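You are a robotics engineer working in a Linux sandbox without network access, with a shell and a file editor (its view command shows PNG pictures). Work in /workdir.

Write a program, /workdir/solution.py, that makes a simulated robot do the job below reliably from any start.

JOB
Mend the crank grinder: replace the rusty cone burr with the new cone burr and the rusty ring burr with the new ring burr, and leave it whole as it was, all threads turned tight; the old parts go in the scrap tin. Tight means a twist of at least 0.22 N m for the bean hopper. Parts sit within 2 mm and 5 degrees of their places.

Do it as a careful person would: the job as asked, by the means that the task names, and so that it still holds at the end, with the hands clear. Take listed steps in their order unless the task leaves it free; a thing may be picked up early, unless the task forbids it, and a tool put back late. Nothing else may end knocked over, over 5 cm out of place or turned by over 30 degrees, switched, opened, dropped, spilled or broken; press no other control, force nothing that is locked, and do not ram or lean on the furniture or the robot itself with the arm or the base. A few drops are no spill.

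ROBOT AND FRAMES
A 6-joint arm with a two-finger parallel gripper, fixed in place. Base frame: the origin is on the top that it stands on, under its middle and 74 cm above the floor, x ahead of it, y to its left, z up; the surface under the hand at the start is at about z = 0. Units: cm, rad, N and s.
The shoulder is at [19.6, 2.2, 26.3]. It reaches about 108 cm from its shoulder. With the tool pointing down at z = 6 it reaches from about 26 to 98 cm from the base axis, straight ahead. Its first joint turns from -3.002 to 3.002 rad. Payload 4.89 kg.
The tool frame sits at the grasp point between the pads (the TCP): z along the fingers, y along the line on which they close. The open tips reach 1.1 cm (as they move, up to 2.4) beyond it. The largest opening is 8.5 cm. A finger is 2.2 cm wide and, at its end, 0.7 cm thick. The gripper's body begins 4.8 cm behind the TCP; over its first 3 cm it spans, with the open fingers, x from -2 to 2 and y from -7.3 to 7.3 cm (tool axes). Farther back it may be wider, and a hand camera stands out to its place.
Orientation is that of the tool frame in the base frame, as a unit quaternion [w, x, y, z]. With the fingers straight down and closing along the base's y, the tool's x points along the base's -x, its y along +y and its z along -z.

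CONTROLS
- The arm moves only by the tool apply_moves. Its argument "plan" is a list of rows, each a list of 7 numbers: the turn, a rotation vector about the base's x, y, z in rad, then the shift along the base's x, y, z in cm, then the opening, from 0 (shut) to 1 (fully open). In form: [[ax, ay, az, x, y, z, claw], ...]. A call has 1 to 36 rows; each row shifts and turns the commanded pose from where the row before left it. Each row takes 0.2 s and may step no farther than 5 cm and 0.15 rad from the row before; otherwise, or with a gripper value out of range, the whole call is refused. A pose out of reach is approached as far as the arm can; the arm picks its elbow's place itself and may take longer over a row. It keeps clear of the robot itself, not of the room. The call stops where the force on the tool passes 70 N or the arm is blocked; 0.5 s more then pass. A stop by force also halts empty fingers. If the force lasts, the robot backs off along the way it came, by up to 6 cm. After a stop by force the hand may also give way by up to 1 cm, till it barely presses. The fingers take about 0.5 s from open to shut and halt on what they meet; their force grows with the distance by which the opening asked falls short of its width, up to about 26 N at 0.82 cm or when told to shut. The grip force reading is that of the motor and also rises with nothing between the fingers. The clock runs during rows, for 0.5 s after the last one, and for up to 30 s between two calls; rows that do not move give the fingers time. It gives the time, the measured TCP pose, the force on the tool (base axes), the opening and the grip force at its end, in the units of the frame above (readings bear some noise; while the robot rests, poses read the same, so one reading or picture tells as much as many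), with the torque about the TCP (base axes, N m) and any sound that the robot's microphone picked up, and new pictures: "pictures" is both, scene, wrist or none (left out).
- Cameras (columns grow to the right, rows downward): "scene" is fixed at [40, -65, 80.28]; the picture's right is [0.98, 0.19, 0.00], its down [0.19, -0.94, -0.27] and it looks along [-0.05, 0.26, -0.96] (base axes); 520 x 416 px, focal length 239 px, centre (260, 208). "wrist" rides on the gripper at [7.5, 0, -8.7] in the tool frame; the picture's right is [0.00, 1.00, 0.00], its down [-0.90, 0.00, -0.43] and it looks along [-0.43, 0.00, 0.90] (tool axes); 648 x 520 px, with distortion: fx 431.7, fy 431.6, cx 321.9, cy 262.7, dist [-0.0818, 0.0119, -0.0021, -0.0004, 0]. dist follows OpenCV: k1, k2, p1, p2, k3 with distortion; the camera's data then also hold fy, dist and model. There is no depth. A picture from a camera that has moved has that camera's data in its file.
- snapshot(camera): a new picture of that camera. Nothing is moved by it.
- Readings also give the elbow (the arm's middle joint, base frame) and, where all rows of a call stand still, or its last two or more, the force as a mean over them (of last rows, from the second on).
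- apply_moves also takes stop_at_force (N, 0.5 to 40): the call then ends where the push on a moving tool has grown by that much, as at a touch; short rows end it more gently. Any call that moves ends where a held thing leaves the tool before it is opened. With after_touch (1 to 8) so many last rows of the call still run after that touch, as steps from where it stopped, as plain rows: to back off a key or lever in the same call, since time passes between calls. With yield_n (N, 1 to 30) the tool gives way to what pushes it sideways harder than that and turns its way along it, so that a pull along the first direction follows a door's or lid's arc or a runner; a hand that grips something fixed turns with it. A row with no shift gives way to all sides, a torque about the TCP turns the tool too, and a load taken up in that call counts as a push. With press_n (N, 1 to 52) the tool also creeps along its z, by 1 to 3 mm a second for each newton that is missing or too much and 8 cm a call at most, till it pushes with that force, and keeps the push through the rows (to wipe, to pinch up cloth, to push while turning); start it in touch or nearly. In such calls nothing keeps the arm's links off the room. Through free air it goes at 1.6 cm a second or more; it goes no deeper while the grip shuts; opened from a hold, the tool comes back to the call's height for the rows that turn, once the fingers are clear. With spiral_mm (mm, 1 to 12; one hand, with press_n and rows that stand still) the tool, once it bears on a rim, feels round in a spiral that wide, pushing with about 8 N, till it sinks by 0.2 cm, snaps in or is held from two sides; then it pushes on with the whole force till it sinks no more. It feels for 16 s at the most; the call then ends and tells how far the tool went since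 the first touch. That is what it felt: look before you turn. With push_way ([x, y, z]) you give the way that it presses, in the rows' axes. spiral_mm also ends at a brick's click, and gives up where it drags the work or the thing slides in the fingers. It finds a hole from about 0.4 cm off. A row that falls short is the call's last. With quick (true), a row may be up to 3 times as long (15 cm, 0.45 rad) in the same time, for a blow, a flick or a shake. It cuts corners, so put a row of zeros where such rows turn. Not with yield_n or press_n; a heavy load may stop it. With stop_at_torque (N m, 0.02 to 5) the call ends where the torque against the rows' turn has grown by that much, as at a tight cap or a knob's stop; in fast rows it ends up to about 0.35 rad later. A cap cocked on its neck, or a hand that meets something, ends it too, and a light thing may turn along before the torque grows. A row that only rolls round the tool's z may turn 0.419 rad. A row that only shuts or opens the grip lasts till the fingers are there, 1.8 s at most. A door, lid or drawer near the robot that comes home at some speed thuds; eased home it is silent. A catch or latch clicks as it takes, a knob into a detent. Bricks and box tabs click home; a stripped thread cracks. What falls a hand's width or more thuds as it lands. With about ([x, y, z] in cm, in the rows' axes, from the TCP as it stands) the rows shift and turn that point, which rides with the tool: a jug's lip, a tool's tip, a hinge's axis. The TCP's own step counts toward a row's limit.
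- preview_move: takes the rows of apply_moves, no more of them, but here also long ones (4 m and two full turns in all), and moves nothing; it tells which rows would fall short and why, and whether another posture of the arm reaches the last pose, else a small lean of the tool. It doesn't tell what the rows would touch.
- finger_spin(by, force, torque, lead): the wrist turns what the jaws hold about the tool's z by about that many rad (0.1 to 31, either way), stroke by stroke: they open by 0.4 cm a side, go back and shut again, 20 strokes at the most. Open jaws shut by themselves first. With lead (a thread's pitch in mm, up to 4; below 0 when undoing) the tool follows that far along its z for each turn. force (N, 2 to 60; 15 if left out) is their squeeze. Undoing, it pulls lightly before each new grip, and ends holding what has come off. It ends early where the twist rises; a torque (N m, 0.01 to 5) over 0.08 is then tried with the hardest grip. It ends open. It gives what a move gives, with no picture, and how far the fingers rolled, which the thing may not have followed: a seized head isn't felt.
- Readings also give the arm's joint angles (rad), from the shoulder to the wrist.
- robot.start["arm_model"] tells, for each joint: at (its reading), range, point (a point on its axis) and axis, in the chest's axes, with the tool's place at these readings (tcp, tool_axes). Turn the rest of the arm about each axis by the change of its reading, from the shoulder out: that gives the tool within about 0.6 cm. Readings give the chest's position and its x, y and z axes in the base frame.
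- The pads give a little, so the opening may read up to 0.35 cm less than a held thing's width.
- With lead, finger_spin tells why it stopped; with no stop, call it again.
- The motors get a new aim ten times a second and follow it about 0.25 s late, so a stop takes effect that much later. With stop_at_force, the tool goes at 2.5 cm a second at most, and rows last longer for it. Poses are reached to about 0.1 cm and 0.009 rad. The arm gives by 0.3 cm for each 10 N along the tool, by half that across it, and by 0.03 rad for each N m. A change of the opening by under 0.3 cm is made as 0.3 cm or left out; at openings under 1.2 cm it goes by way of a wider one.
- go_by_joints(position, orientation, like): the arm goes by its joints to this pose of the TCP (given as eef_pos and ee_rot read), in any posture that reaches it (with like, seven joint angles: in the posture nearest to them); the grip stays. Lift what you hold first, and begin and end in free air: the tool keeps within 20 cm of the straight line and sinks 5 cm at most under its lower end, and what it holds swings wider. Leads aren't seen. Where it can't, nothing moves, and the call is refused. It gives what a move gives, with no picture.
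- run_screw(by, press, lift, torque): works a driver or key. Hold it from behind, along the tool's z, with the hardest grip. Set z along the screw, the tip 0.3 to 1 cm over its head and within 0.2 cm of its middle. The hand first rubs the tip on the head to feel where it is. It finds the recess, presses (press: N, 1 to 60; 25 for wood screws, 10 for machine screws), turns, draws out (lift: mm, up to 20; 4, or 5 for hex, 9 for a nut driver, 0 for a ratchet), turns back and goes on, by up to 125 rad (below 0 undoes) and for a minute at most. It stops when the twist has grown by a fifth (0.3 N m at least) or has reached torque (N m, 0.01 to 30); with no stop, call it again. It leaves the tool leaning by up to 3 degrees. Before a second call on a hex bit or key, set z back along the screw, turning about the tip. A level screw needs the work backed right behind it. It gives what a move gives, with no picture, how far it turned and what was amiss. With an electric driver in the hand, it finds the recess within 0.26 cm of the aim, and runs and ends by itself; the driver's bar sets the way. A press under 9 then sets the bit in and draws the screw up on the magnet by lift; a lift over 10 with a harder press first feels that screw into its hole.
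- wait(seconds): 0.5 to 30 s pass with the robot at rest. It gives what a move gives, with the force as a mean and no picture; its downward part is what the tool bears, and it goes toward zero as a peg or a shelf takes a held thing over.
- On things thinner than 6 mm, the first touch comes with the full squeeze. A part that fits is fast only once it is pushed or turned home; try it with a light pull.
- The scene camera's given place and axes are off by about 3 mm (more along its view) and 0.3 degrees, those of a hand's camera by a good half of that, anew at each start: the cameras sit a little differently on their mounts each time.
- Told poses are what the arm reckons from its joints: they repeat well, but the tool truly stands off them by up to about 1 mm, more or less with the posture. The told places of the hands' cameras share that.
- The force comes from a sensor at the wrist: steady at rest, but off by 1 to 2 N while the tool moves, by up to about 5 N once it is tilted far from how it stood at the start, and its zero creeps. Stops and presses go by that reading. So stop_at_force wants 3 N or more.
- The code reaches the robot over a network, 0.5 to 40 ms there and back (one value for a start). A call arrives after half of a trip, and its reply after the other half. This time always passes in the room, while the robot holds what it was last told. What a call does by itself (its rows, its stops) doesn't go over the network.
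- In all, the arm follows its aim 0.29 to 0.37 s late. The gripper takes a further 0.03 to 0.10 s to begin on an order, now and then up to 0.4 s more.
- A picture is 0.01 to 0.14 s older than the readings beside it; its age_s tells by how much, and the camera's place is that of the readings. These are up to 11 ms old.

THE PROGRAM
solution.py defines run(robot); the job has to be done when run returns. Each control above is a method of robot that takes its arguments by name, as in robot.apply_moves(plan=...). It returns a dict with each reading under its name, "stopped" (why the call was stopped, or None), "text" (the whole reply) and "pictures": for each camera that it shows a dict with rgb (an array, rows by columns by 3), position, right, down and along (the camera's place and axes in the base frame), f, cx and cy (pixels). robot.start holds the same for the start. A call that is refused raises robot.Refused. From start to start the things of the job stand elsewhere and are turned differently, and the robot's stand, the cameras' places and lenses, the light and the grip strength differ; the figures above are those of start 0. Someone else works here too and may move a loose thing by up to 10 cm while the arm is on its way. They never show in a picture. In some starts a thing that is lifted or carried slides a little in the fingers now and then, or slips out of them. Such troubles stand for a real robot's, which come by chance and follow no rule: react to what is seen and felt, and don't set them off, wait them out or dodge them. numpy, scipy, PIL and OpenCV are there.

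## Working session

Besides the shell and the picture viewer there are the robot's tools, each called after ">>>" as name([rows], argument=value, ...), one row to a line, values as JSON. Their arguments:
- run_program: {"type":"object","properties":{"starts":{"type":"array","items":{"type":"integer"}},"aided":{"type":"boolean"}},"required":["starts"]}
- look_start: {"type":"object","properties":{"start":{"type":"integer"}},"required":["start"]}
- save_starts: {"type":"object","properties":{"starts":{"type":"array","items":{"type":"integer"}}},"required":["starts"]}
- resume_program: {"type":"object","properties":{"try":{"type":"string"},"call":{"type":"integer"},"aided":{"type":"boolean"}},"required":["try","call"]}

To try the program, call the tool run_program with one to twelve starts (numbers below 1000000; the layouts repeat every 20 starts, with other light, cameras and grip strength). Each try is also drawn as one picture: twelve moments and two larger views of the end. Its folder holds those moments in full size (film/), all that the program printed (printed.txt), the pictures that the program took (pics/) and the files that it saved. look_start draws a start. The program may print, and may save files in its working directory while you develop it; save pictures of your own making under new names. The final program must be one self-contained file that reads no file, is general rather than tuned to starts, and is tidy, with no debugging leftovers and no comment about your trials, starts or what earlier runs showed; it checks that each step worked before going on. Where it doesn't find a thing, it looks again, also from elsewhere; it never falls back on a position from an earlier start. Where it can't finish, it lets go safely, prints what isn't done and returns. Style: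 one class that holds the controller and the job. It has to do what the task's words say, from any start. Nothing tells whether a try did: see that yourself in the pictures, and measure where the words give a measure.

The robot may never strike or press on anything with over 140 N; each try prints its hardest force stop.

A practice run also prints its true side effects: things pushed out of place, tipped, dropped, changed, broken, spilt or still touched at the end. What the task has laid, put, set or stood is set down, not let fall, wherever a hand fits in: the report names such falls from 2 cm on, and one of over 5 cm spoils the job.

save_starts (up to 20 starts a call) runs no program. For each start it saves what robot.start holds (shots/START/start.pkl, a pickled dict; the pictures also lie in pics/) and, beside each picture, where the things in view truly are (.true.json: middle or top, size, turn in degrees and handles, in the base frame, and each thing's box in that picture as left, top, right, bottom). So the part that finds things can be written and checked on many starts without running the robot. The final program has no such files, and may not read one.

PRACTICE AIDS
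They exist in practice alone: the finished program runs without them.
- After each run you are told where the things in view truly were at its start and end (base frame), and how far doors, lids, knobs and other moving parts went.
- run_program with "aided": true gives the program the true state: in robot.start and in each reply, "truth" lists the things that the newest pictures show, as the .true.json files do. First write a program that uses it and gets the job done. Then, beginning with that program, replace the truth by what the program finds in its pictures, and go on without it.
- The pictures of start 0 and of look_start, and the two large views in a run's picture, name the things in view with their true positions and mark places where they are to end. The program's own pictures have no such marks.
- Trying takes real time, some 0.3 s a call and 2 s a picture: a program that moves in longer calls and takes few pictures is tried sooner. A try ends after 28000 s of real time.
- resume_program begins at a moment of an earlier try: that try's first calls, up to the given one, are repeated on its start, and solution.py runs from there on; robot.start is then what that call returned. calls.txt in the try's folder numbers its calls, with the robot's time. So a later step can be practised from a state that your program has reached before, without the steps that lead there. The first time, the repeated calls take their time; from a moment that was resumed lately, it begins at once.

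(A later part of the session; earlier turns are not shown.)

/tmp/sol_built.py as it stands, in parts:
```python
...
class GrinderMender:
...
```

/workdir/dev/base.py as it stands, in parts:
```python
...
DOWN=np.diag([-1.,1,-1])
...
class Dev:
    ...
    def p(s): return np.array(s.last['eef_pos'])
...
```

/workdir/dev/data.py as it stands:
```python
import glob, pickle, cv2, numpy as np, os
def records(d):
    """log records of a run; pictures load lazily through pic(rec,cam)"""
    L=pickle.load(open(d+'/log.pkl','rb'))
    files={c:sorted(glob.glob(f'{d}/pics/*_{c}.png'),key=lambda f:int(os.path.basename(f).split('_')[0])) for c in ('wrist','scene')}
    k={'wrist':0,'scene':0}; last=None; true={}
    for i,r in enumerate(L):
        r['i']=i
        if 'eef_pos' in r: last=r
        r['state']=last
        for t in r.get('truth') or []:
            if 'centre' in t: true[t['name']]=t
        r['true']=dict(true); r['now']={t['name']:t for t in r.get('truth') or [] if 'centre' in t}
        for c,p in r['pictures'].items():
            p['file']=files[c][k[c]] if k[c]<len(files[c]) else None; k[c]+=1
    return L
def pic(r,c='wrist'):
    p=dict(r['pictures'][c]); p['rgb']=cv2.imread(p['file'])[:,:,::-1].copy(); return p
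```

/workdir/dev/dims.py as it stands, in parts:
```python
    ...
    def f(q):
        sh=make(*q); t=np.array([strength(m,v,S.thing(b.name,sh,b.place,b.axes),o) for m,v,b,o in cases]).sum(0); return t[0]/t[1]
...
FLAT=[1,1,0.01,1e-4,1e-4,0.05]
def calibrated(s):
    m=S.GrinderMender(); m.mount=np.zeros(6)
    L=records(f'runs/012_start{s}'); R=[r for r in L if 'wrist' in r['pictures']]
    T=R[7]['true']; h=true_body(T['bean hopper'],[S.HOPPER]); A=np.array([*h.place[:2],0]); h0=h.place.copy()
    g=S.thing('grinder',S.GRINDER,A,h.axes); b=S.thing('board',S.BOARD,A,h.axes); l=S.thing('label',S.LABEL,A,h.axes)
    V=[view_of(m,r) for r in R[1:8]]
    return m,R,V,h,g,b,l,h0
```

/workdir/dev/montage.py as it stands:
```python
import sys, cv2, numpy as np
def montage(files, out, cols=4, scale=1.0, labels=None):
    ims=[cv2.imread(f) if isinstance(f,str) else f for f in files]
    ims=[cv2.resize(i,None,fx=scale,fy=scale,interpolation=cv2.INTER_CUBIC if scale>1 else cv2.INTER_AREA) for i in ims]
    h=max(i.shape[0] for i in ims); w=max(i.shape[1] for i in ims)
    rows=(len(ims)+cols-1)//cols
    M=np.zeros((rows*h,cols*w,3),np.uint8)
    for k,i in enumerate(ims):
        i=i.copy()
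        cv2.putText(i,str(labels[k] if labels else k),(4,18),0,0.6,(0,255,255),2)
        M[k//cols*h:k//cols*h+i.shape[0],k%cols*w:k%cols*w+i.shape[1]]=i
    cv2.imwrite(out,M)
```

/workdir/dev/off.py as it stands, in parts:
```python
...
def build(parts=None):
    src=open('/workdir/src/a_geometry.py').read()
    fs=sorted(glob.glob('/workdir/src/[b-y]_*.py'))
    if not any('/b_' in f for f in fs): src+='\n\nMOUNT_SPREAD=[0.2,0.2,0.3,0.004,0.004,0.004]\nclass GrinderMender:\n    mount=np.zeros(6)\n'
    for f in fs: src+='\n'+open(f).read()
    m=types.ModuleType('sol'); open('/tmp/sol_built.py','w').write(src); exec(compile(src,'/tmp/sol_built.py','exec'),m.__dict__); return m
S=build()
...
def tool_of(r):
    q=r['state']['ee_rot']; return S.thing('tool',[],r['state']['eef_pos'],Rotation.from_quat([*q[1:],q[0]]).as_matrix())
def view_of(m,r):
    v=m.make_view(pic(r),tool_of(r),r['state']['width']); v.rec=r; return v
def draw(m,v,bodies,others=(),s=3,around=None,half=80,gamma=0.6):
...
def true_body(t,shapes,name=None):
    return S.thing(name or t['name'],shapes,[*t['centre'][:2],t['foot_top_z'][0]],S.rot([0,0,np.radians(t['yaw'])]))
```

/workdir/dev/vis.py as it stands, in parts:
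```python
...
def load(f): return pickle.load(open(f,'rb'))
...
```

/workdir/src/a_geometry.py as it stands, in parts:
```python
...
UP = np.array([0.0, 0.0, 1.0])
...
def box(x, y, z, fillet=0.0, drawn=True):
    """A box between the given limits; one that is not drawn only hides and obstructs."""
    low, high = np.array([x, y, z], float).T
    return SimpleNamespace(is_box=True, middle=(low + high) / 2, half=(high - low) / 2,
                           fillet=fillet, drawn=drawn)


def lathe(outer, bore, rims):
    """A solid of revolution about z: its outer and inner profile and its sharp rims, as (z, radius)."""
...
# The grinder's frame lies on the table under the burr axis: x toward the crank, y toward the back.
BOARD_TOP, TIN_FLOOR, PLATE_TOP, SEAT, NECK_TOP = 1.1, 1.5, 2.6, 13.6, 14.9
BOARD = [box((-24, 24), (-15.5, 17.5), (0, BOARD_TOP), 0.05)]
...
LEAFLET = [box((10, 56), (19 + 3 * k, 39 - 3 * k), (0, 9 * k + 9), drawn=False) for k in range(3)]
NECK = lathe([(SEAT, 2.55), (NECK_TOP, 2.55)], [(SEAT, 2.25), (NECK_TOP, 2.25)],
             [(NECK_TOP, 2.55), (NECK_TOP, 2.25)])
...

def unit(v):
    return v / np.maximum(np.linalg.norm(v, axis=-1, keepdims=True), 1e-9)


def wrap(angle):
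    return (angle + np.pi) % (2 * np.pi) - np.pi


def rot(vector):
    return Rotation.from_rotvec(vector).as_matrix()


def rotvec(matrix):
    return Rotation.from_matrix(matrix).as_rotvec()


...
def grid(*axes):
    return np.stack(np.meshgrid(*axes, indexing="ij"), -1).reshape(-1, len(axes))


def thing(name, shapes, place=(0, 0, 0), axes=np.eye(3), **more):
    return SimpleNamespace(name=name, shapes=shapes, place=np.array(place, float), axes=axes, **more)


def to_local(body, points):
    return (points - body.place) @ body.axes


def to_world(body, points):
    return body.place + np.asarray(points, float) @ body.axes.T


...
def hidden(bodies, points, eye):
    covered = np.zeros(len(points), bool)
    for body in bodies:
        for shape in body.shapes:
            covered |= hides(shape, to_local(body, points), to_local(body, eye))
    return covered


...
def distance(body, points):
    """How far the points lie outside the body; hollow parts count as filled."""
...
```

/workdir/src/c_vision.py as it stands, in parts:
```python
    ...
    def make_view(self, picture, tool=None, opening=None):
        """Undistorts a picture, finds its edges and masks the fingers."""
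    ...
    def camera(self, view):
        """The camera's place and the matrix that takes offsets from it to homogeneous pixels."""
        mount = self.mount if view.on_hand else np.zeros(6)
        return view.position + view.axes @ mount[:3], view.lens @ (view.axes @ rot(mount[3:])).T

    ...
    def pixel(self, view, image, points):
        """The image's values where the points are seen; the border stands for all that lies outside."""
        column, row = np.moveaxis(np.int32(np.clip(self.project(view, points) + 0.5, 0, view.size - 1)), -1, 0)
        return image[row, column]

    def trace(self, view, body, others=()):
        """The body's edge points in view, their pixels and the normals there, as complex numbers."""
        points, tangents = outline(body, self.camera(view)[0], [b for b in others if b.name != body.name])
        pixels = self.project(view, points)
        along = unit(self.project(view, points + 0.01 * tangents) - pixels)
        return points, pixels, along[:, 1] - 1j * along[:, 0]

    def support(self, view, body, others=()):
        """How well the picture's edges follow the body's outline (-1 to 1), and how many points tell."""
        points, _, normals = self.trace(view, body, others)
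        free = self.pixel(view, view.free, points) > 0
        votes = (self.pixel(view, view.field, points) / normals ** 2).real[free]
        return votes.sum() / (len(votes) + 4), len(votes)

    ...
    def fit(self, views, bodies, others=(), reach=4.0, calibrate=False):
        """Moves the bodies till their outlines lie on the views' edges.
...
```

```bash
cd /workdir; python3 - <<'E'
s=open('src/a_geometry.py').read()
a=s.index('NECK = lathe'); b=s.index('def unit(v)')
s=s[:a]+'''NECK = lathe([(SEAT, 2.57), (NECK_TOP, 2.57)], [(SEAT, 2.27), (NECK_TOP, 2.27)],
             [(NECK_TOP, 2.57), (NECK_TOP, 2.27)])
PLATE = box((-5.95, 5.95), (-6.47, 9.47), (BOARD_TOP, PLATE_TOP), 0.7)
HEAD = box((-4.17, 4.17), (-4.17, 8.64), (9.0, 13.52), 0.6)
GRINDER = [PLATE, HEAD, NECK, box((-3, 3), (3.5, 8.5), (PLATE_TOP, 9.0), drawn=False),
           box((4, 9.5), (4.5, 7.1), (5.5, 12), drawn=False)]
TIN_RIM = box((-5.31, 5.31), (-7.31, 7.31), (1.84, 2.3), 0.14)
TIN_WALLS = [box(x, y, (0, 2.2), drawn=False)
             for x, y in (((-5.5, -5.2), (-7.5, 7.5)), ((5.2, 5.5), (-7.5, 7.5)),
                          ((-5.5, 5.5), (-7.5, -7.2)), ((-5.5, 5.5), (7.2, 7.5)))]

# A part's frame lies in the middle of its underside.
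HOPPER = lathe([(0, 2.97), (8, 2.96)], [(0, 2.6), (2.8, 2.6), (2.81, 1.68), (3.2, 1.68), (3.21, 2.66), (8, 2.66)],
               [(0, 2.97), (0, 2.6), (2.7, 2.94), (3.2, 1.68), (8, 2.96), (8, 2.66)])
RING = lathe([(0, 2.15), (3, 2.15)], [(0, 1.49), (3, 1.79)], [(0, 2.15), (0, 1.49), (3, 2.15), (3, 1.79)])
CONE = lathe([(0, 1.4), (1.8, 0.8), (3.32, 0.8), (3.4, 0.72)], [(0, -1), (3.4, -1)],
             [(0, 1.4), (3.38, 0.75)])


'''+s[b:]
s=s.replace('1.1, 1.5, 2.6, 13.6, 14.9','1.1, 1.5, 3.0, 13.6, 14.9')
s+='''

def lowest_point(part, axes):
    """From a part's origin to the point on which it would rest if it were turned like axes."""
    axis = axes[:, 2]
    downhill = unit(axis * axis[2] - UP) * (abs(axis[2]) < 0.999)
    rim = part.shapes[0].outer @ np.stack([axis, downhill])
    return rim[rim[:, 2] < rim[:, 2].min() + 0.03].mean(0)


def leanings(tilts):
    """Frames whose z leans by each of the tilts, all the way round."""
    return [rot(UP * a) @ rot([0, tilt, 0]) for tilt in tilts
            for a in np.linspace(0, 2 * np.pi, max(round(24 * np.sin(tilt)), 1), endpoint=False)]
'''
open('src/a_geometry.py','w').write(s)
E
cat >> src/c_vision.py <<'E'

    def scan(self, views, body, spots, postures, others=()):
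        """Tries the body on each spot in each posture, a pair of axes and the offset from origin to spot.

        Gives the best placings, best first.
        """
        tiles = np.unique(spots // [6, 6, 8], axis=0, return_inverse=True)[1].ravel()
        lift = UP * body.shapes[0].middle[2]
        sights = [(self.pixel(view, view.free, spots + lift) > 0) & ~hidden(others, spots + lift, self.camera(view)[0])
                  for view in views]
        found = []
        for tile in range(tiles.max() + 1):
            here = spots[tiles == tile]
            seen = [(view, sight[tiles == tile]) for view, sight in zip(views, sights) if sight[tiles == tile].any()]
            for axes, offset in postures if seen else ():
                trial = thing(body.name, body.shapes, here.mean(0) - offset, axes)
                votes = sum(sight * self.votes(view, trial, here - here.mean(0)) for view, sight in seen)
                scores = votes / (sum(sight for _, sight in seen) + 0.5)
                trial.place = here[scores.argmax()] - offset
                found.append((scores.max(), trial))
        return [trial for _, trial in sorted(found, key=lambda pair: -pair[0])]

    def votes(self, view, body, shifts):
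        """The support for the body's outline after each of the shifts."""
        points, _, normals = self.trace(view, body)
        every = 1 + len(points) // 70
        eye, matrix = self.camera(view)
        u, v, w = (np.float32(shifts @ row)[:, None] + np.float32((points[::every] - eye) @ row) for row in matrix)
        maps = (np.clip(coordinate / np.maximum(w, 1), -9, 9999) for coordinate in (u, v))
        field = cv2.remap(view.field[..., None].view(np.float32), *maps, cv2.INTER_LINEAR)
        return (field.view(np.complex64)[..., 0] @ np.complex64(normals[::every] ** -2)).real / (u.shape[1] + 2)
E
cat > /tmp/a.py <<'E'
from dims import *
import time
FREE=[.5,.5,.5,.2,.2,1e-4]
for s in (0,1,3,4,5,6,7,8):
    m,R,V,h,g,b,l,h0=calibrated(s)
    m.fit(V,[(h,[1,1,0.03,1e-4,1e-4,1e-4]),(b,FLAT),(l,FLAT)],[h,g],reach=6,calibrate=True)
    g.place[:2]=h.place[:2]; g.axes=b.axes
    loc=S.grid(np.arange(-32,30,.2),np.arange(-22,20,.2),[0.]); loc[:,2]=1.1*((abs(loc[:,0])<24)&(abs(loc[:,1]-1)<16.5))
    spots=S.to_world(b,loc); spots=spots[S.distance(g,spots+[0,0,.7])>0.5]
    for name,sh in (('new cone burr',S.CONE),('new ring burr',S.RING)):
        t=time.time(); p=S.thing(name,[sh]); tr=R[7]['true'][name]
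        F=m.scan(V,p,spots,[(a,S.lowest_point(p,a)) for a in S.leanings([0])],[g,h]); t=time.time()-t
        out=[]
        for x in F[:5]:
            vs=[v for v in V if m.pixel(v,v.free,x.place+[0,0,1.5]) and not S.hidden([g,h],x.place[None]+[0,0,1.5],m.camera(v)[0])[0]]
            m.fit(vs,[(x,FREE)],[g,h],reach=3); su=np.array([m.support(v,x,[g,h]) for v in vs])
            out.append('%.2f(%d) d%.2f t%.0f'%((su[:,0]*su[:,1]).sum()/su[:,1].sum(),len(vs),np.linalg.norm(S.to_world(x,sh.middle)-tr['centre']),np.degrees(np.arccos(x.axes[2,2]))))
        print(s,name,'%.1fs'%t,' | '.join(out))
E
./py /tmp/a.py
```

```text
0 new cone burr 2.2s 0.61(6) d0.09 t1 | 0.23(5) d25.80 t1 | 0.23(5) d19.74 t3 | 0.20(4) d22.44 t7 | 0.20(4) d22.48 t6
0 new ring burr 2.2s 0.72(4) d0.04 t0 | 0.50(4) d1.15 t3 | 0.19(4) d45.44 t3 | 0.16(6) d25.14 t1 | 0.22(4) d41.85 t2
1 new cone burr 2.4s 0.59(6) d0.10 t1 | 0.18(5) d18.77 t3 | 0.19(5) d19.27 t2 | 0.23(2) d33.00 t2 | 0.19(4) d31.25 t2
1 new ring burr 2.4s 0.76(5) d0.13 t4 | 0.53(5) d0.44 t5 | 0.21(3) d40.47 t3 | 0.22(4) d35.34 t4 | 0.32(1) d49.70 t3
3 new cone burr 2.4s 0.66(5) d0.03 t1 | 0.25(6) d18.40 t1 | 0.25(6) d17.81 t4 | 0.22(4) d40.64 t7 | 0.23(3) d50.64 t3
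3 new ring burr 2.5s 0.80(6) d0.05 t1 | 0.48(6) d0.66 t4 | 0.28(4) d36.41 t1 | 0.25(4) d34.08 t6 | 0.18(3) d26.39 t1
4 new cone burr 2.6s 0.70(5) d0.12 t1 | 0.25(6) d21.84 t3 | 0.18(4) d24.46 t2 | 0.56(5) d0.27 t6 | 0.20(6) d9.16 t1
4 new ring burr 2.8s 0.65(6) d0.09 t1 | 0.19(5) d21.01 t1 | 0.20(4) d32.51 t1 | 0.18(4) d34.90 t6 | 0.18(4) d28.55 t1
5 new cone burr 2.5s 0.60(4) d0.09 t1 | 0.25(6) d8.73 t4 | 0.22(3) d40.67 t5 | 0.23(4) d0.51 t5 | 0.20(6) d8.51 t1
5 new ring burr 2.5s 0.71(6) d0.10 t0 | 0.47(6) d0.61 t3 | 0.26(3) d33.69 t5 | 0.16(3) d23.53 t5 | 0.21(4) d30.56 t7
6 new cone burr 2.4s 0.68(5) d0.11 t1 | 0.65(6) d0.10 t1 | 0.22(5) d7.22 t1 | 0.23(4) d28.43 t7 | 0.18(5) d8.77 t4
6 new ring burr 2.6s 0.63(5) d0.10 t0 | 0.45(5) d0.49 t3 | 0.22(5) d6.63 t6 | 0.24(5) d6.56 t3 | 0.24(4) d31.86 t6
7 new cone burr 2.6s 0.75(5) d0.07 t0 | 0.75(5) d0.07 t0 | 0.29(4) d19.14 t2 | 0.23(5) d18.73 t1 | 0.18(6) d10.45 t2
7 new ring burr 3.0s 0.72(5) d0.09 t1 | 0.27(5) d1.27 t2 | 0.21(4) d16.60 t4 | 0.16(4) d24.17 t5 | 0.18(4) d14.65 t2
8 new cone burr 2.5s 0.77(6) d0.18 t1 | 0.77(6) d0.18 t1 | 0.22(6) d17.84 t2 | 0.21(6) d15.49 t1 | 0.18(4) d33.01 t8
8 new ring burr 2.6s 0.64(6) d0.17 t1 | 0.42(6) d0.52 t1 | 0.22(3) d37.59 t3 | 0.23(6) d16.41 t5 | 0.23(6) d16.42 t5
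```

```bash
cd /workdir; cat >> src/c_vision.py <<'E'

    def guess_grinders(self, view, middle, reach, step):
        """Grinder frames at which the view shows the teal body, grey board and white label; best first."""
        red, green, blue = np.moveaxis(cv2.GaussianBlur(view.rgb, (0, 0), 1.0) + 8, 2, 0)
        looks = np.dstack([3 * np.log((green + blue) / (2 * red)), np.log(green)])
        board = grid(np.linspace(-22.8, 22.8, 13), np.linspace(-14.3, 16.3, 9), [BOARD_TOP])
        board = board[(abs(board[:, 0]) > 21) | (abs(board[:, 1] - 1) > 14)]
        label = grid((-20, -17, -14), np.linspace(-6, 8, 5), [BOARD_TOP])
        teal = np.vstack([grid((-2.5, 0, 2.5), (4.5, 6, 7.5), [SEAT]), grid((-4.5, 4.5), (-5, 0, 4, 8), [PLATE_TOP])])
        table = board * [1.13, 1.18, 0] - [0, 0.2, 0]
        points = np.vstack([board, label, teal, table])
        pattern = np.repeat([[0, 0], [0, 0.65], [2.2, -0.6], [-1.1, 0.2]], [len(board), len(label), len(teal), len(table)], 0)
        steps = np.arange(-reach, reach, step)
        places = [middle[0], middle[1], 0] + grid(steps, steps, [0])
        found = []
        for yaw in np.arange(0, 2 * np.pi, step / 20):
            spots = places[:, None] + points @ rot(UP * yaw).T
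            free = self.pixel(view, view.free, spots)[..., None] > 0
            seen, meant = (free * (values - (free * values).sum(1, keepdims=True) / (free.sum(1, keepdims=True) + 1e-6))
                           for values in (self.pixel(view, looks, spots), pattern))
            scores = (seen * meant).sum((1, 2)) / np.sqrt(((seen ** 2).sum((1, 2)) + 5) * (pattern.var(0).sum() * len(points)))
            found += [(scores[k], thing("grinder", GRINDER, places[k], rot(UP * yaw))) for k in np.argsort(-scores)[:3]]
        guesses = []
        for score, guess in sorted(found, key=lambda pair: -pair[0]):
            if all(np.linalg.norm(guess.place - other.place) > 12 for other in guesses):
                guess.score = score
                guesses.append(guess)
        return guesses
E
cat > /tmp/a.py <<'E'
from off import *
import json,time,pickle,glob
m=S.GrinderMender()
for s in range(20):
    st=pickle.load(open(f'shots/{s}/start.pkl','rb'))
    T={}
    for f in glob.glob(f'shots/{s}/pics/*.true.json'):
        j=json.load(open(f)); 
        for t in (j if isinstance(j,list) else j['things']): T[t['name']]=t
    v=m.make_view(st['pictures']['scene']); t=time.time()
    G=m.guess_grinders(v,[25,0],85,2.5); t=time.time()-t
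    h=T.get('bean hopper')
    print(s,'%.1f'%t,h and h['centre'][:2],' | '.join('%.2f d%.1f y%.0f'%(g.score,np.linalg.norm(g.place[:2]-h['centre'][:2]),np.degrees(S.wrap(S.rotvec(g.axes)[2]-np.radians(h['yaw'])))) for g in G[:4]))
E
./py /tmp/a.py
```

```text
0 4.1 [53.4, -18.7] 0.78 d2.0 y-179 | 0.70 d103.2 y-36 | 0.63 d11.4 y88
1 4.4 [59.0, -24.5] 0.82 d1.6 y-1 | 0.60 d67.1 y-87
2 4.7 [29.5, -56.0] 0.83 d1.1 y-5
3 4.8 [29.5, -56.0] 0.87 d1.1 y2
4 5.0 [60.5, -18.8] 0.77 d2.4 y-179 | 0.58 d11.4 y95 | 0.53 d11.1 y-71 | 0.48 d60.2 y45
5 5.3 [29.5, -51.0] 0.77 d3.2 y-177 | 0.61 d9.6 y9 | 0.61 d53.3 y-98
6 4.8 [29.5, -56.0] 0.85 d1.6 y2 | 0.60 d11.7 y-127
7 4.6 [24.4, -59.0] 0.87 d1.2 y1
8 4.7 [19.5, -56.0] 0.87 d1.6 y2 | 0.69 d11.7 y-91
9 4.6 [29.5, -56.0] 0.88 d1.6 y2 | 0.63 d11.7 y-91
10 4.4 [29.5, -56.0] 0.86 d1.1 y2
11 4.6 [54.0, -29.5] 0.72 d3.2 y-180 | 0.56 d9.6 y157
12 4.6 [19.5, -56.0] 0.89 d1.6 y2 | 0.69 d11.7 y-91
13 4.5 [24.5, -51.0] 0.82 d1.1 y2
14 4.6 [20.5, 56.0] 0.79 d1.1 y-4 | 0.70 d94.2 y-4 | 0.59 d12.0 y96 | 0.58 d11.4 y89
15 4.4 [29.5, -56.0] 0.85 d1.1 y2 | 0.59 d75.1 y31
16 4.5 [24.5, -56.0] 0.84 d1.1 y2
17 4.6 [31.5, -52.0] 0.83 d1.6 y-6
18 4.6 [31.5, -52.0] 0.84 d1.6 y-180
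19 4.5 [29.5, -46.0] 0.89 d1.1 y2 | 0.57 d11.4 y88 | 0.57 d12.0 y111 | 0.56 d81.5 y-91
```

```bash
cd /workdir; grep -n "press_n\|preview" dev/e*.py | cut -c1-220; grep -h -i -A3 "fall short" runs/01[01]*/printed.txt | cut -c1-420 | head -12; echo; cut -c1-230 runs/008_start2/printed.txt | head -40; ls runs/012_start4; cut -c1-330 runs/012_start4/printed.txt | head -20
```

```text
dev/e5.py:8:        d.rows([[0,0,-0.05,0,0,0,0]]*2,press_n=5); d.show(); d.truth('new cone')
dev/e6.py:9:        d.rows([[0,0,0.025,0,0,0,0]]*2,press_n=5); d.show(); d.truth('new ring')
dev/e8.py:23:    print(robot.preview_move(plan=[[0,0,0,-20,20,-35,0]]))
dev/e8.py:24:    print(robot.preview_move(plan=[[0,0,0,80,0,0,0]]))
{'stopped': None, 'text': "would fall short: row 1 (row 1: the arm would meet the robot's body; short by 7.0 cm and 0.0 rad; another posture of the arm reaches the last pose)", 'would fall short': "row 1 (row 1: the arm would meet the robot's body; short by 7.0 cm and 0.0 rad; another posture of the arm reaches the last pose)", 'pictures': {}}
{'stopped': None, 'text': 'would fall short: row 1 (row 1: joint 3 at its end (1 is at the shoulder); short by 40.1 cm and 0.0 rad; no clear posture reaches the last pose from here)', 'would fall short': 'row 1 (row 1: joint 3 at its end (1 is at the shoulder); short by 40.1 cm and 0.0 rad; no clear posture reaches the last pose from here)', 'pictures': {}}
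real 30.3897442817688

 t 284.2 p [40.77, -39.85, 4.77] q [0.0, 0.566, 0.825, -0.002] F [0.6, 0.1, -0.2] T [0.0, 0.08, 0.02] w 7.04 g 0.0 []
 t 286.2 p [40.77, -39.85, 4.78] q [0.0, 0.566, 0.825, -0.002] F [-0.3, -0.4, 0.7] T [0.11, -0.03, 0.03] w 4.33 g 28.0 ['mean force: [-0.18, -0.28, 0.76]']
   TRUE new ring burr [29.5, -56.1, 18.8] 73.0 0 [17.3, 20.3]
 t 294.7 p [29.47, -56.04, 17.85] q [0.001, 0.803, 0.596, 0.001] F [-0.1, 0.2, 1.2] T [-0.02, -0.05, 0.04] w 4.33 g 27.4 ['stopped in row 19: the force on the tool changed by as much as was asked; the commanded pose now lies on th
   TRUE new ring burr [29.5, -56.0, 15.7] 73.0 0 [14.2, 17.1]
 t 295.9 p [29.48, -56.04, 17.85] q [0.001, 0.803, 0.596, 0.0] F [-0.3, 0.8, 3.9] T [0.01, -0.08, 0.05] w 4.33 g 27.7 ['stopped in row 3: the force on the tool changed by as much as was asked; the commanded pose now lies on the ro
   TRUE new ring burr [29.5, -56.0, 15.7] 74.0 0 [14.2, 17.1]
 t 297.0 p [29.48, -56.03, 17.85] q [0.001, 0.803, 0.596, 0.0] F [0.1, 0.2, 2.7] T [0.03, -0.03, 0.04] w 4.33 g 27.3 ['stopped in row 3: the force on the tool changed by as much as was asked; the commanded pose now lies on the ro'
   TRUE new ring burr [29.5, -56.0, 15.7] 74.0 0 [14.2, 17.1]
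 t 298.1 p [29.48, -56.02, 17.84] q [0.001, 0.789, 0.615, 0.0] F [-0.1, 1.1, 3.0] T [-0.11, -0.03, 0.0] w 4.33 g 27.2 []
   TRUE new ring burr [29.5, -56.0, 15.7] 76.0 0 [14.2, 17.1]
 t 299.2 p [29.48, -56.02, 17.83] q [0.001, 0.773, 0.634, 0.0] F [-1.0, 0.9, 3.3] T [-0.17, -0.15, 0.0] w 4.33 g 27.4 []
   TRUE new ring burr [29.5, -56.0, 15.7] 79.0 0 [14.2, 17.1]
 t 300.3 p [29.48, -56.02, 17.82] q [0.001, 0.758, 0.652, 0.001] F [-0.9, 0.2, 4.1] T [0.05, -0.14, -0.03] w 4.33 g 27.9 []
   TRUE new ring burr [29.5, -56.0, 15.7] 82.0 0 [14.2, 17.1]
 t 301.4 p [29.47, -56.02, 17.81] q [0.001, 0.741, 0.672, 0.001] F [-0.1, 1.1, 3.3] T [-0.15, 0.0, -0.02] w 4.33 g 28.1 []
   TRUE new ring burr [29.5, -56.0, 15.7] 85.0 0 [14.2, 17.1]
 t 302.5 p [29.46, -55.99, 17.79] q [0.001, 0.725, 0.689, 0.0] F [-0.1, 1.1, 2.5] T [-0.1, 0.0, 0.03] w 4.33 g 27.3 []
   TRUE new ring burr [29.5, -56.0, 15.6] 87.0 1 [14.1, 17.1]
 t 303.6 p [29.43, -55.99, 17.61] q [-0.001, 0.707, 0.708, 0.002] F [-0.7, 0.2, -0.7] T [-0.02, -0.14, 0.02] w 4.33 g 27.6 []
   TRUE new ring burr [29.4, -56.0, 15.4] 90.0 1 [13.9, 17.0]
 t 304.7 p [29.46, -56.01, 17.44] q [0.0, 0.693, 0.721, 0.002] F [1.4, 0.2, 3.4] T [-0.01, 0.08, -0.29] w 4.33 g 27.9 []
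   TRUE new ring burr [29.5, -56.0, 15.3] 92.0 1 [13.8, 16.8]
 t 305.8 p [29.48, -56.03, 17.32] q [0.0, 0.672, 0.74, 0.003] F [0.5, 0.5, 0.3] T [-0.02, -0.01, -0.17] w 4.33 g 27.5 []
   TRUE new ring burr [29.5, -56.0, 15.2] 92.0 2 [13.6, 16.7]
 t 306.9 p [29.49, -56.05, 17.3] q [-0.001, 0.655, 0.755, 0.002] F [0.3, -0.3, 3.1] T [0.12, -0.01, -0.36] w 4.28 g 28.1 []
   TRUE new ring burr [29.5, -56.0, 15.2] 92.0 2 [13.6, 16.7]
 t 308.0 p [29.5, -56.13, 17.3] q [0.0, 0.639, 0.769, 0.001] F [0.7, -0.9, 3.7] T [-0.02, -0.03, -0.43] w 4.28 g 27.6 []
   TRUE new ring burr [29.5, -56.0, 15.2] 92.0 2 [13.6, 16.7]
   TRUE new ring burr [29.5, -55.9, 15.1] 92.0 0 [13.6, 16.6]
   TRUE new cone burr [29.5, -56.0, 15.3] 33.0 0 [13.6, 17.0]
 t 318.9 p [11.23, -51.83, 7.11] q [-0.001, 0.003, 1.0, 0.0] F [-0.3, 1.1, 4.1] T [-0.07, -0.04, 0.03] w 5.92 g 28.1 ['mean force: [-0.47, 0.85, 3.2]']
   TRUE bean hopper [11.1, -51.8, 4.6] -90.0 13 [0.0, 9.2]
   TRUE bean hopper [11.1, -51.9, 25.4] -90.0 13 [20.8, 30.0]
calls.txt
film
film.png
log.pkl
pics
printed.txt
solution.py
spin t 100.2 p [60.41, -18.75, 20.34] q [-0.007, 0.854, -0.52, 0.001] F [0.0, -0.7, 0.2] T [0.1, 0.02, -0.02] w 7.36 g 0.1 ['mean force: [0.15, -0.61, 0.26]', 'fingers rolled: -15.184', 'strokes: 6']
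spin t 134.0 p [60.34, -18.84, 21.17] q [-0.008, 0.854, -0.52, 0.001] F [0.4, 0.0, -0.2] T [0.01, 0.07, -0.02] w 5.92 g 27.7 ['fingers rolled: -6.283', 'strokes: 3', 'stopped: it has come off its thread and is still held']
parked t 143.3 p [81.66, -22.38, 7.04] q [-0.001, -0.383, 0.924, 0.002] F [0.5, -0.6, 2.2] T [0.12, 0.09, 0.0] w 5.92 g 28.0 ['stopped in row 10: the force on the tool changed by as much as was asked; the commanded pose now lies on the r']
scrapped t 167.8 p [68.41, -35.6, 5.18] q [-0.001, -0.383, 0.924, -0.002] F [0.4, -0.5, 1.2] T [0.07, 0.05, 0.0] w 4.32 g 27.8 ['stopped in row 10: the force on the tool changed by as much as was asked; the commanded pose now lies on the r']
scrapped t 191.2 p [72.79, -31.17, 5.81] q [0.0, -0.383, 0.924, 0.0] F [1.0, -1.3, 1.4] T [0.16, 0.12, 0.0] w 1.6 g 28.0 ['stopped in row 9: the force on the tool changed by as much as was asked; the commanded pose now lies on the ro']
grasp t 220.7 p [48.55, -23.09, 5.39] q [0.002, -0.384, 0.924, 0.001] F [0.2, -0.6, 1.4] T [0.09, 0.08, 0.0] w 1.57 g 28.2 ['mean force: [0.12, -0.63, 1.33]']
insert t 233.1 p [60.45, -18.79, 17.88] q [0.001, 0.3, 0.954, -0.001] F [0.4, -0.6, 1.5] T [0.02, 0.03, 0.0] w 1.57 g 28.1 ['mean force: [-0.66, -0.37, 5.73]', 'stopped in row 24: the force on the tool changed by as much as was asked; the commanded pose now lies on the r']
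    {'name': 'new cone burr', 'centre': [60.4, -18.7, 15.3], 'size': [2.8, 2.8, 3.4], 'yaw': -166.0, 'tilt': 0, 'foot_top_z': [13.6, 17.0]}
grasp t 261.6 p [56.9, -2.67, 4.74] q [0.002, 0.383, 0.924, -0.001] F [0.5, -1.4, 1.3] T [0.22, 0.15, 0.0] w 4.32 g 26.9 ['mean force: [0.46, -1.07, 1.27]']
insert t 274.5 p [60.43, -18.75, 17.23] q [0.0, 0.623, 0.782, 0.0] F [-0.2, 0.2, 6.1] T [0.16, 0.35, -0.02] w 4.32 g 27.6 ['mean force: [0.18, -0.31, 4.56]']
    {'name': 'new ring burr', 'centre': [60.4, -18.7, 15.1], 'size': [5.1, 4.3, 3.0], 'yaw': 135.0, 'tilt': 0, 'foot_top_z': [13.6, 16.6]}
on neck t 306.2 p [60.44, -18.77, 20.38] q [-0.001, 0.279, 0.96, -0.001] F [1.0, -2.0, -1.5] T [0.26, 0.03, 0.0] w 5.92 g 27.7 ['stopped in row 26: the force on the tool changed by as much as was asked; the commanded pose now lies on the r']
    {'name': 'bean hopper', 'centre': [60.4, -18.8, 18.7], 'size': [5.9, 5.9, 8.0], 'yaw': -44.0, 'tilt': 0, 'foot_top_z': [14.7, 22.7]}
spin t 372.1 p [60.38, -18.78, 19.56] q [0.004, 1.0, -0.018, 0.0] F [0.9, -0.7, 0.7] T [0.13, 0.13, 0.01] w 7.33 g 0.2 ['mean force: [0.61, -0.59, 0.73]', 'fingers rolled: 18.326', 'strokes: 7']
    {'name': 'bean hopper', 'centre': [60.4, -18.7, 17.8], 'size': [5.9, 5.9, 8.0], 'yaw': -13.0, 'tilt': 0, 'foot_top_z': [13.8, 21.8]}
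real 343.0228316783905
```

```bash
cd /workdir; cat > /tmp/a.py <<'E'
from dims import *
import pickle
def wrist_axes(place,along):
    w=place-24.2*along-[6,0,0]; b=np.arctan2(w[1],w[0])-np.arcsin(13.4/np.hypot(*w[:2]))
    x=S.unit(np.cross([-np.sin(b),np.cos(b),0],along)); return np.stack([x,np.cross(along,x),along],1)
e=[]
for s in range(20):
    st=pickle.load(open(f'shots/{s}/start.pkl','rb')); t=tool_of({'state':st})
    e.append(S.rotvec(wrist_axes(t.place,t.axes[:,2]).T@t.axes)[2]-st['joint angles'][6]); print(t.place,st['chest position'],end=' ')
print(np.abs(e).max())
e=[]
for r in records('runs/012_start4'):
    t=tool_of(r); e.append(S.rotvec(wrist_axes(t.place,t.axes[:,2]).T@t.axes)[2]-r['state']['joint angles'][6])
print(np.abs(e).max())
def rust(m,v,p):
    sh=p.shapes[0]; a=np.linspace(0,6.28,24); z=np.linspace(0.15,1,7)*sh.outer[-1,0]; r=np.interp(z,*sh.outer.T)
    zz=np.r_[z,z[-1]]; rr=np.r_[r*0.97,(r[-1]+max(sh.bore[-1,1],0))/2]
    P=S.to_world(p,np.stack([np.outer(rr,np.cos(a)),np.outer(rr,np.sin(a)),np.outer(zz,a*0+1)],-1).reshape(-1,3))
    c=m.pixel(v,v.rgb,P)[m.pixel(v,v.free,P)>0]+4
    return np.median(np.log(c[:,0]/c[:,1]))
for s in (3,4,5,6,7,8):
    m,R,V,h,g,b,l,h0=calibrated(s)
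    m.fit(V,[(h,[1,1,0.03,1e-4,1e-4,1e-4]),(b,FLAT),(l,FLAT)],[h,g],reach=6,calibrate=True)
    c=m.pixel(V[4],V[4].rgb,S.to_world(b,S.grid([-10,-9],np.arange(-8,8),[1.1]))); print(s,'board',np.median(np.log(c[:,0]/c[:,1])).round(2))
    for n,sh in (('rusty ring burr',S.RING),('rusty cone burr',S.CONE),('new ring burr',S.RING),('new cone burr',S.CONE),('bean hopper',S.HOPPER)):
        out=[];ru=[]
        for r in R:
            if n not in r['now'] or r['now'][n]['tilt']>1: continue
            t=tool_of(r); p=true_body(r['now'][n],[sh]); loc=S.to_local(t,p.place)
            inh=np.hypot(*loc[:2])<0.3 and abs(r['state']['width']-2*sh.outer[-1,1])<0.25 and loc[2]<6 and p.place[2]>17
            if inh:
                v=view_of(m,r); p.axes=t.axes@S.DOWN; p0=S.to_local(t,p.place)
                m.fit([v],[(p,[.3,.03,.3,.005,.1,1e-4])],reach=4)
                out.append('%s p%.1f s%.2f'%(np.round(S.to_local(t,p.place)-p0,2),np.degrees(S.rotvec(S.DOWN@t.axes.T@p.axes)[1]),m.support(v,p)[0]))
            elif p.place[2]<2 and r['i']%3==0:
                v=view_of(m,r)
                if m.pixel(v,v.free,p.place+[0,0,1.5]) and m.support(v,p)[0]>0.25: ru.append(round(float(rust(m,v,p)),2))
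        print('  ',n,' | '.join(out),'rust',ru)
E
./py /tmp/a.py
```

```text
[ 27.65 -48.78  47.57] [-0.02, 0.0, 26.31] [44.66  0.72 47.21] [0.01, 0.0, 26.31] [ 43.11 -43.16  43.28] [0.0, -0.01, 26.3] [-10.34 -76.91  37.35] [-0.0, 0.01, 26.29] [ 28.54 -50.33  40.48] [-0.0, 0.01, 26.29] [ 29.45 -48.67  39.85] [0.01, -0.0, 26.3] [ 38.49 -31.42  45.57] [-0.02, 0.01, 26.3] [  6.22 -55.68  46.85] [0.01, -0.01, 26.3] [ 38.1  -21.05  43.02] [0.0, 0.01, 26.29] [ 10.12 -49.18  42.51] [0.01, -0.01, 26.3] [  4.92 -45.81  49.23] [0.01, 0.03, 26.3] [ 22.31 -51.4   44.11] [0.01, 0.01, 26.3] [ 37.8  -23.96  48.71] [-0.02, 0.01, 26.29] [ 49.76 -17.62  49.47] [0.0, 0.0, 26.31] [34.5  25.91 45.42] [-0.0, -0.0, 26.3] [ 56.04 -26.73  43.01] [0.01, -0.02, 26.31] [ -4.05 -55.86  48.73] [0.01, 0.01, 26.3] [ 58.42 -24.16  41.66] [0.01, 0.01, 26.31] [ 45.74 -32.36  49.68] [-0.0, -0.01, 26.32] [ 49.17 -17.34  42.92] [0.01, 0.0, 26.3] 0.001580415861302198
0.0025320354360586494
3 board 0.12
   rusty ring burr [-0.04  0.06  0.09] p-0.9 s0.84 | [-0.11  0.02  0.05] p-0.9 s0.84 rust [0.62, 0.63, 0.59]
   rusty cone burr [-0.04 -0.01  0.28] p2.4 s0.73 | [-0.06  0.03 -0.07] p-1.6 s0.71 rust [0.59, 0.58, 0.43]
   new ring burr [-0.07  0.01 -0.05] p-1.1 s0.85 | [-0.   -0.    0.03] p-1.0 s0.81 rust [0.05, 0.09, 0.17, 0.13]
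   new cone burr [-0.09  0.01  0.23] p2.1 s0.84 | [-0.06  0.04  0.2 ] p2.4 s0.83 rust [0.12, 0.1, 0.1]
   bean hopper [ 0.02 -0.01 -0.01] p0.3 s0.76 | [-0.17  0.03  0.16] p-0.3 s0.40 | [-0.07  0.   -0.07] p-0.1 s0.77 | [ 0.01  0.06 -0.04] p-0.2 s0.74 rust [0.17, 0.18]
4 board 0.08
   rusty ring burr [ 0.01 -0.06  0.05] p-0.6 s0.81 | [0.08 0.02 0.03] p-0.6 s0.81 rust [0.63, 0.62, 0.62]
   rusty cone burr [-0.02 -0.03  0.22] p2.7 s0.71 | [0.13 0.02 0.04] p1.3 s0.74 rust [0.59, 0.63, 0.6]
   new ring burr [-0.02 -0.06  0.07] p-0.2 s0.82 | [-0.01 -0.08  0.06] p-0.4 s0.70 rust [0.07, 0.09, 0.11, 0.11]
   new cone burr [ 0.04  0.04 -0.18] p-1.9 s0.61 | [-0.03 -0.01  0.23] p2.7 s0.84 rust [0.06, 0.12, 0.12, 0.1, 0.09, 0.12, 0.07]
   bean hopper [ 0.04 -0.03 -0.09] p-0.3 s0.68 | [0.04 0.04 0.01] p-0.1 s0.66 | [ 0.11 -0.02 -0.07] p-0.2 s0.58 rust [0.21]
5 board 0.13
   rusty ring burr [ 0.04 -0.    0.1 ] p-0.6 s0.77 | [-0.05  0.06  0.07] p-0.5 s0.79 rust [0.65, 0.6, 0.66]
   rusty cone burr [ 0.04  0.   -0.21] p-2.3 s0.68 | [-0.09  0.02  0.19] p1.9 s0.63 rust [0.6, 0.6, 0.59]
   new ring burr  rust [0.16, 0.16, 0.11, 0.08, 0.13, 0.19, 0.13, 0.17]
   new cone burr [-0.01 -0.02  0.3 ] p2.3 s0.66 | [ 0.07 -0.06  0.  ] p1.6 s0.68 rust [0.15, 0.13, 0.17]
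   bean hopper [ 0.06  0.02 -0.  ] p-0.1 s0.61 rust [0.16]
6 board 0.09
   rusty ring burr [-0.08 -0.06  0.05] p-0.4 s0.82 | [ 0.02 -0.01  0.03] p-0.3 s0.81 rust [0.61, 0.6]
   rusty cone burr [-0.07 -0.05  0.24] p2.4 s0.76 | [0.01 0.01 0.21] p2.1 s0.77 rust [0.59, 0.58, 0.56, 0.58]
   new ring burr [-0.03 -0.04 -0.  ] p-0.3 s0.88 | [-0.   -0.07  0.03] p-0.4 s0.76 rust [0.09, 0.06, 0.03, 0.14, 0.07, 0.08, 0.07]
   new cone burr [-0.05  0.02 -0.11] p-1.6 s0.61 | [-0.08 -0.05  0.2 ] p2.7 s0.81 rust [0.06, 0.03, 0.03, 0.03, 0.07, 0.05]
   bean hopper [ 0.05  0.01 -0.05] p-0.0 s0.75 | [ 0.04  0.05 -0.09] p0.2 s0.72 | [ 0.03 -0.06 -0.04] p0.2 s0.68 rust [0.15, 0.19]
7 board 0.04
   rusty ring burr [-0.02 -0.07  0.14] p-1.2 s0.83 | [-0.15 -0.01  0.12] p-1.3 s0.85 rust []
   rusty cone burr [-0.04  0.02  0.28] p3.0 s0.74 | [-0.13 -0.03  0.19] p1.7 s0.67 rust []
   new ring burr  rust [0.05, 0.15, 0.14, 0.08, 0.07, 0.07, 0.12, 0.12]
   new cone burr [-0.11  0.02  0.24] p2.1 s0.61 rust [0.16, 0.14, 0.16, 0.18, 0.12]
   bean hopper [0.   0.03 0.  ] p0.2 s0.70 rust [0.21]
8 board 0.02
   rusty ring burr [-0.18 -0.05  0.09] p-0.7 s0.80 | [-0.13  0.02  0.05] p-0.6 s0.85 rust [0.62, 0.56, 0.27, 0.61]
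   rusty cone burr [-0.15 -0.07  0.19] p2.3 s0.66 | [-0.02 -0.05  0.26] p2.5 s0.72 rust [0.58, 0.57, 0.57]
   new ring burr [-0.1  -0.1   0.06] p-0.8 s0.86 | [-0.17  0.02  0.08] p-0.7 s0.79 rust [0.05, 0.11, 0.05, 0.08, 0.06, 0.05]
   new cone burr [-0.06 -0.06 -0.26] p-2.5 s0.61 | [-0.06 -0.05 -0.1 ] p-1.5 s0.58 rust [0.05, 0.05, 0.05]
   bean hopper [ 0.13 -0.04  0.09] p1.9 s0.66 | [-0.11 -0.03 -0.02] p0.0 s0.58 rust []
```

```bash
cd /workdir; cat > /tmp/a.py <<'E'
from dims import *
C=[];G=[]
for s in (3,4,5,6,7,8):
    m,R,V,h,g,b,l,h0=calibrated(s)
    m.fit(V,[(h,[1,1,0.03,1e-4,1e-4,1e-4]),(b,FLAT),(l,FLAT)],[h,g],reach=6,calibrate=True)
    for n in ('rusty cone burr','new cone burr'):
        for r in R:
            if n not in r['now'] or r['now'][n]['tilt']>1: continue
            t=tool_of(r); p=true_body(r['now'][n],[S.CONE]); loc=S.to_local(t,p.place)
            if np.hypot(*loc[:2])<0.3 and abs(r['state']['width']-1.6)<0.25 and loc[2]<6 and p.place[2]>3 and abs(p.place[2]-13.6)>0.5: C.append((m,view_of(m,r),t,p.place,n))
    if s!=3: G.append((m,V,true_body(R[7]['true']['new cone burr'],[S.CONE]),[g,h]))
print(len(C))
for rims in ([(0,1.4),(3.38,.75)],[(0,1.4),(3.4,.7)],[(0,1.4),(3.4,.72)],[(0,1.4),(3.4,.7),(3.3,.8)],[(0,1.4),(3.4,.72),(3.32,.8)],[(0,1.4),(3.4,.72),(3.32,.8),(1.8,.8)],[(0,1.4),(3.4,.72),(1.8,.8)]):
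    S.CONE.rims=rims; E=[]
    for m,v,t,p0,n in C:
        p=S.thing(n,[S.CONE],p0,t.axes@S.DOWN)
        m.fit([v],[(p,[.3,.03,.3,.005,.1,1e-4])],reach=4)
        E.append([*(S.to_local(t,p.place)-S.to_local(t,p0)),np.degrees(S.rotvec(S.DOWN@t.axes.T@p.axes)[1]),m.support(v,p)[0]])
    su=[]
    for m,V,p,o in G:
        p=S.thing('c',p.shapes,p.place); m.fit(V,[(p,[.3,.3,.01,1e-3,1e-3,1e-3])],o,reach=3); x=np.array([m.support(v,p,o) for v in V]); su.append((x[:,0]*x[:,1]).sum()/x[:,1].sum())
    print(rims,np.mean(E,0),np.std(E,0),np.array(su))
S.CONE.rims=[(0,1.4),(3.4,.72),(3.32,.8),(1.8,.8)]
ims=[]
for m,v,t,p0,n in C[:12]:
    p=S.thing(n,[S.CONE],p0,t.axes@S.DOWN); m.fit([v],[(p,[.3,.03,.03,.005,.005,1e-4])],reach=4)
    ims.append(draw(m,v,[p],s=3,around=p.place+[0,0,1.9],half=70))
montage(ims,'view/a.png',4)
E
./py /tmp/a.py
```

```text
29
[(0, 1.4), (3.38, 0.75)] [-0.033 -0.008  0.104  1.104  0.715] [0.058 0.037 0.179 1.968 0.073] [0.691 0.588 0.635 0.741 0.771]
[(0, 1.4), (3.4, 0.7)] [ 0.028 -0.01  -0.06   0.055  0.738] [0.069 0.039 0.059 0.321 0.058] [0.686 0.6   0.677 0.754 0.763]
[(0, 1.4), (3.4, 0.72)] [-0.013 -0.01   0.051  0.806  0.73 ] [0.067 0.038 0.07  0.592 0.063] [0.685 0.595 0.664 0.75  0.778]
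[(0, 1.4), (3.4, 0.7), (3.3, 0.8)] [ 0.009 -0.01  -0.012  0.257  0.69 ] [0.07  0.039 0.062 0.311 0.062] [0.695 0.596 0.662 0.764 0.786]
[(0, 1.4), (3.4, 0.72), (3.32, 0.8)] [-0.025 -0.01   0.079  0.824  0.675] [0.07  0.039 0.063 0.383 0.061] [0.687 0.604 0.647 0.763 0.793]
[(0, 1.4), (3.4, 0.72), (3.32, 0.8), (1.8, 0.8)] [-0.021 -0.01   0.073  0.776  0.596] [0.07  0.039 0.065 0.377 0.056] [0.608 0.552 0.592 0.699 0.743]
[(0, 1.4), (3.4, 0.72), (1.8, 0.8)] [-0.006 -0.01   0.034  0.634  0.612] [0.064 0.039 0.083 0.83  0.067] [0.578 0.524 0.584 0.67  0.704]
```

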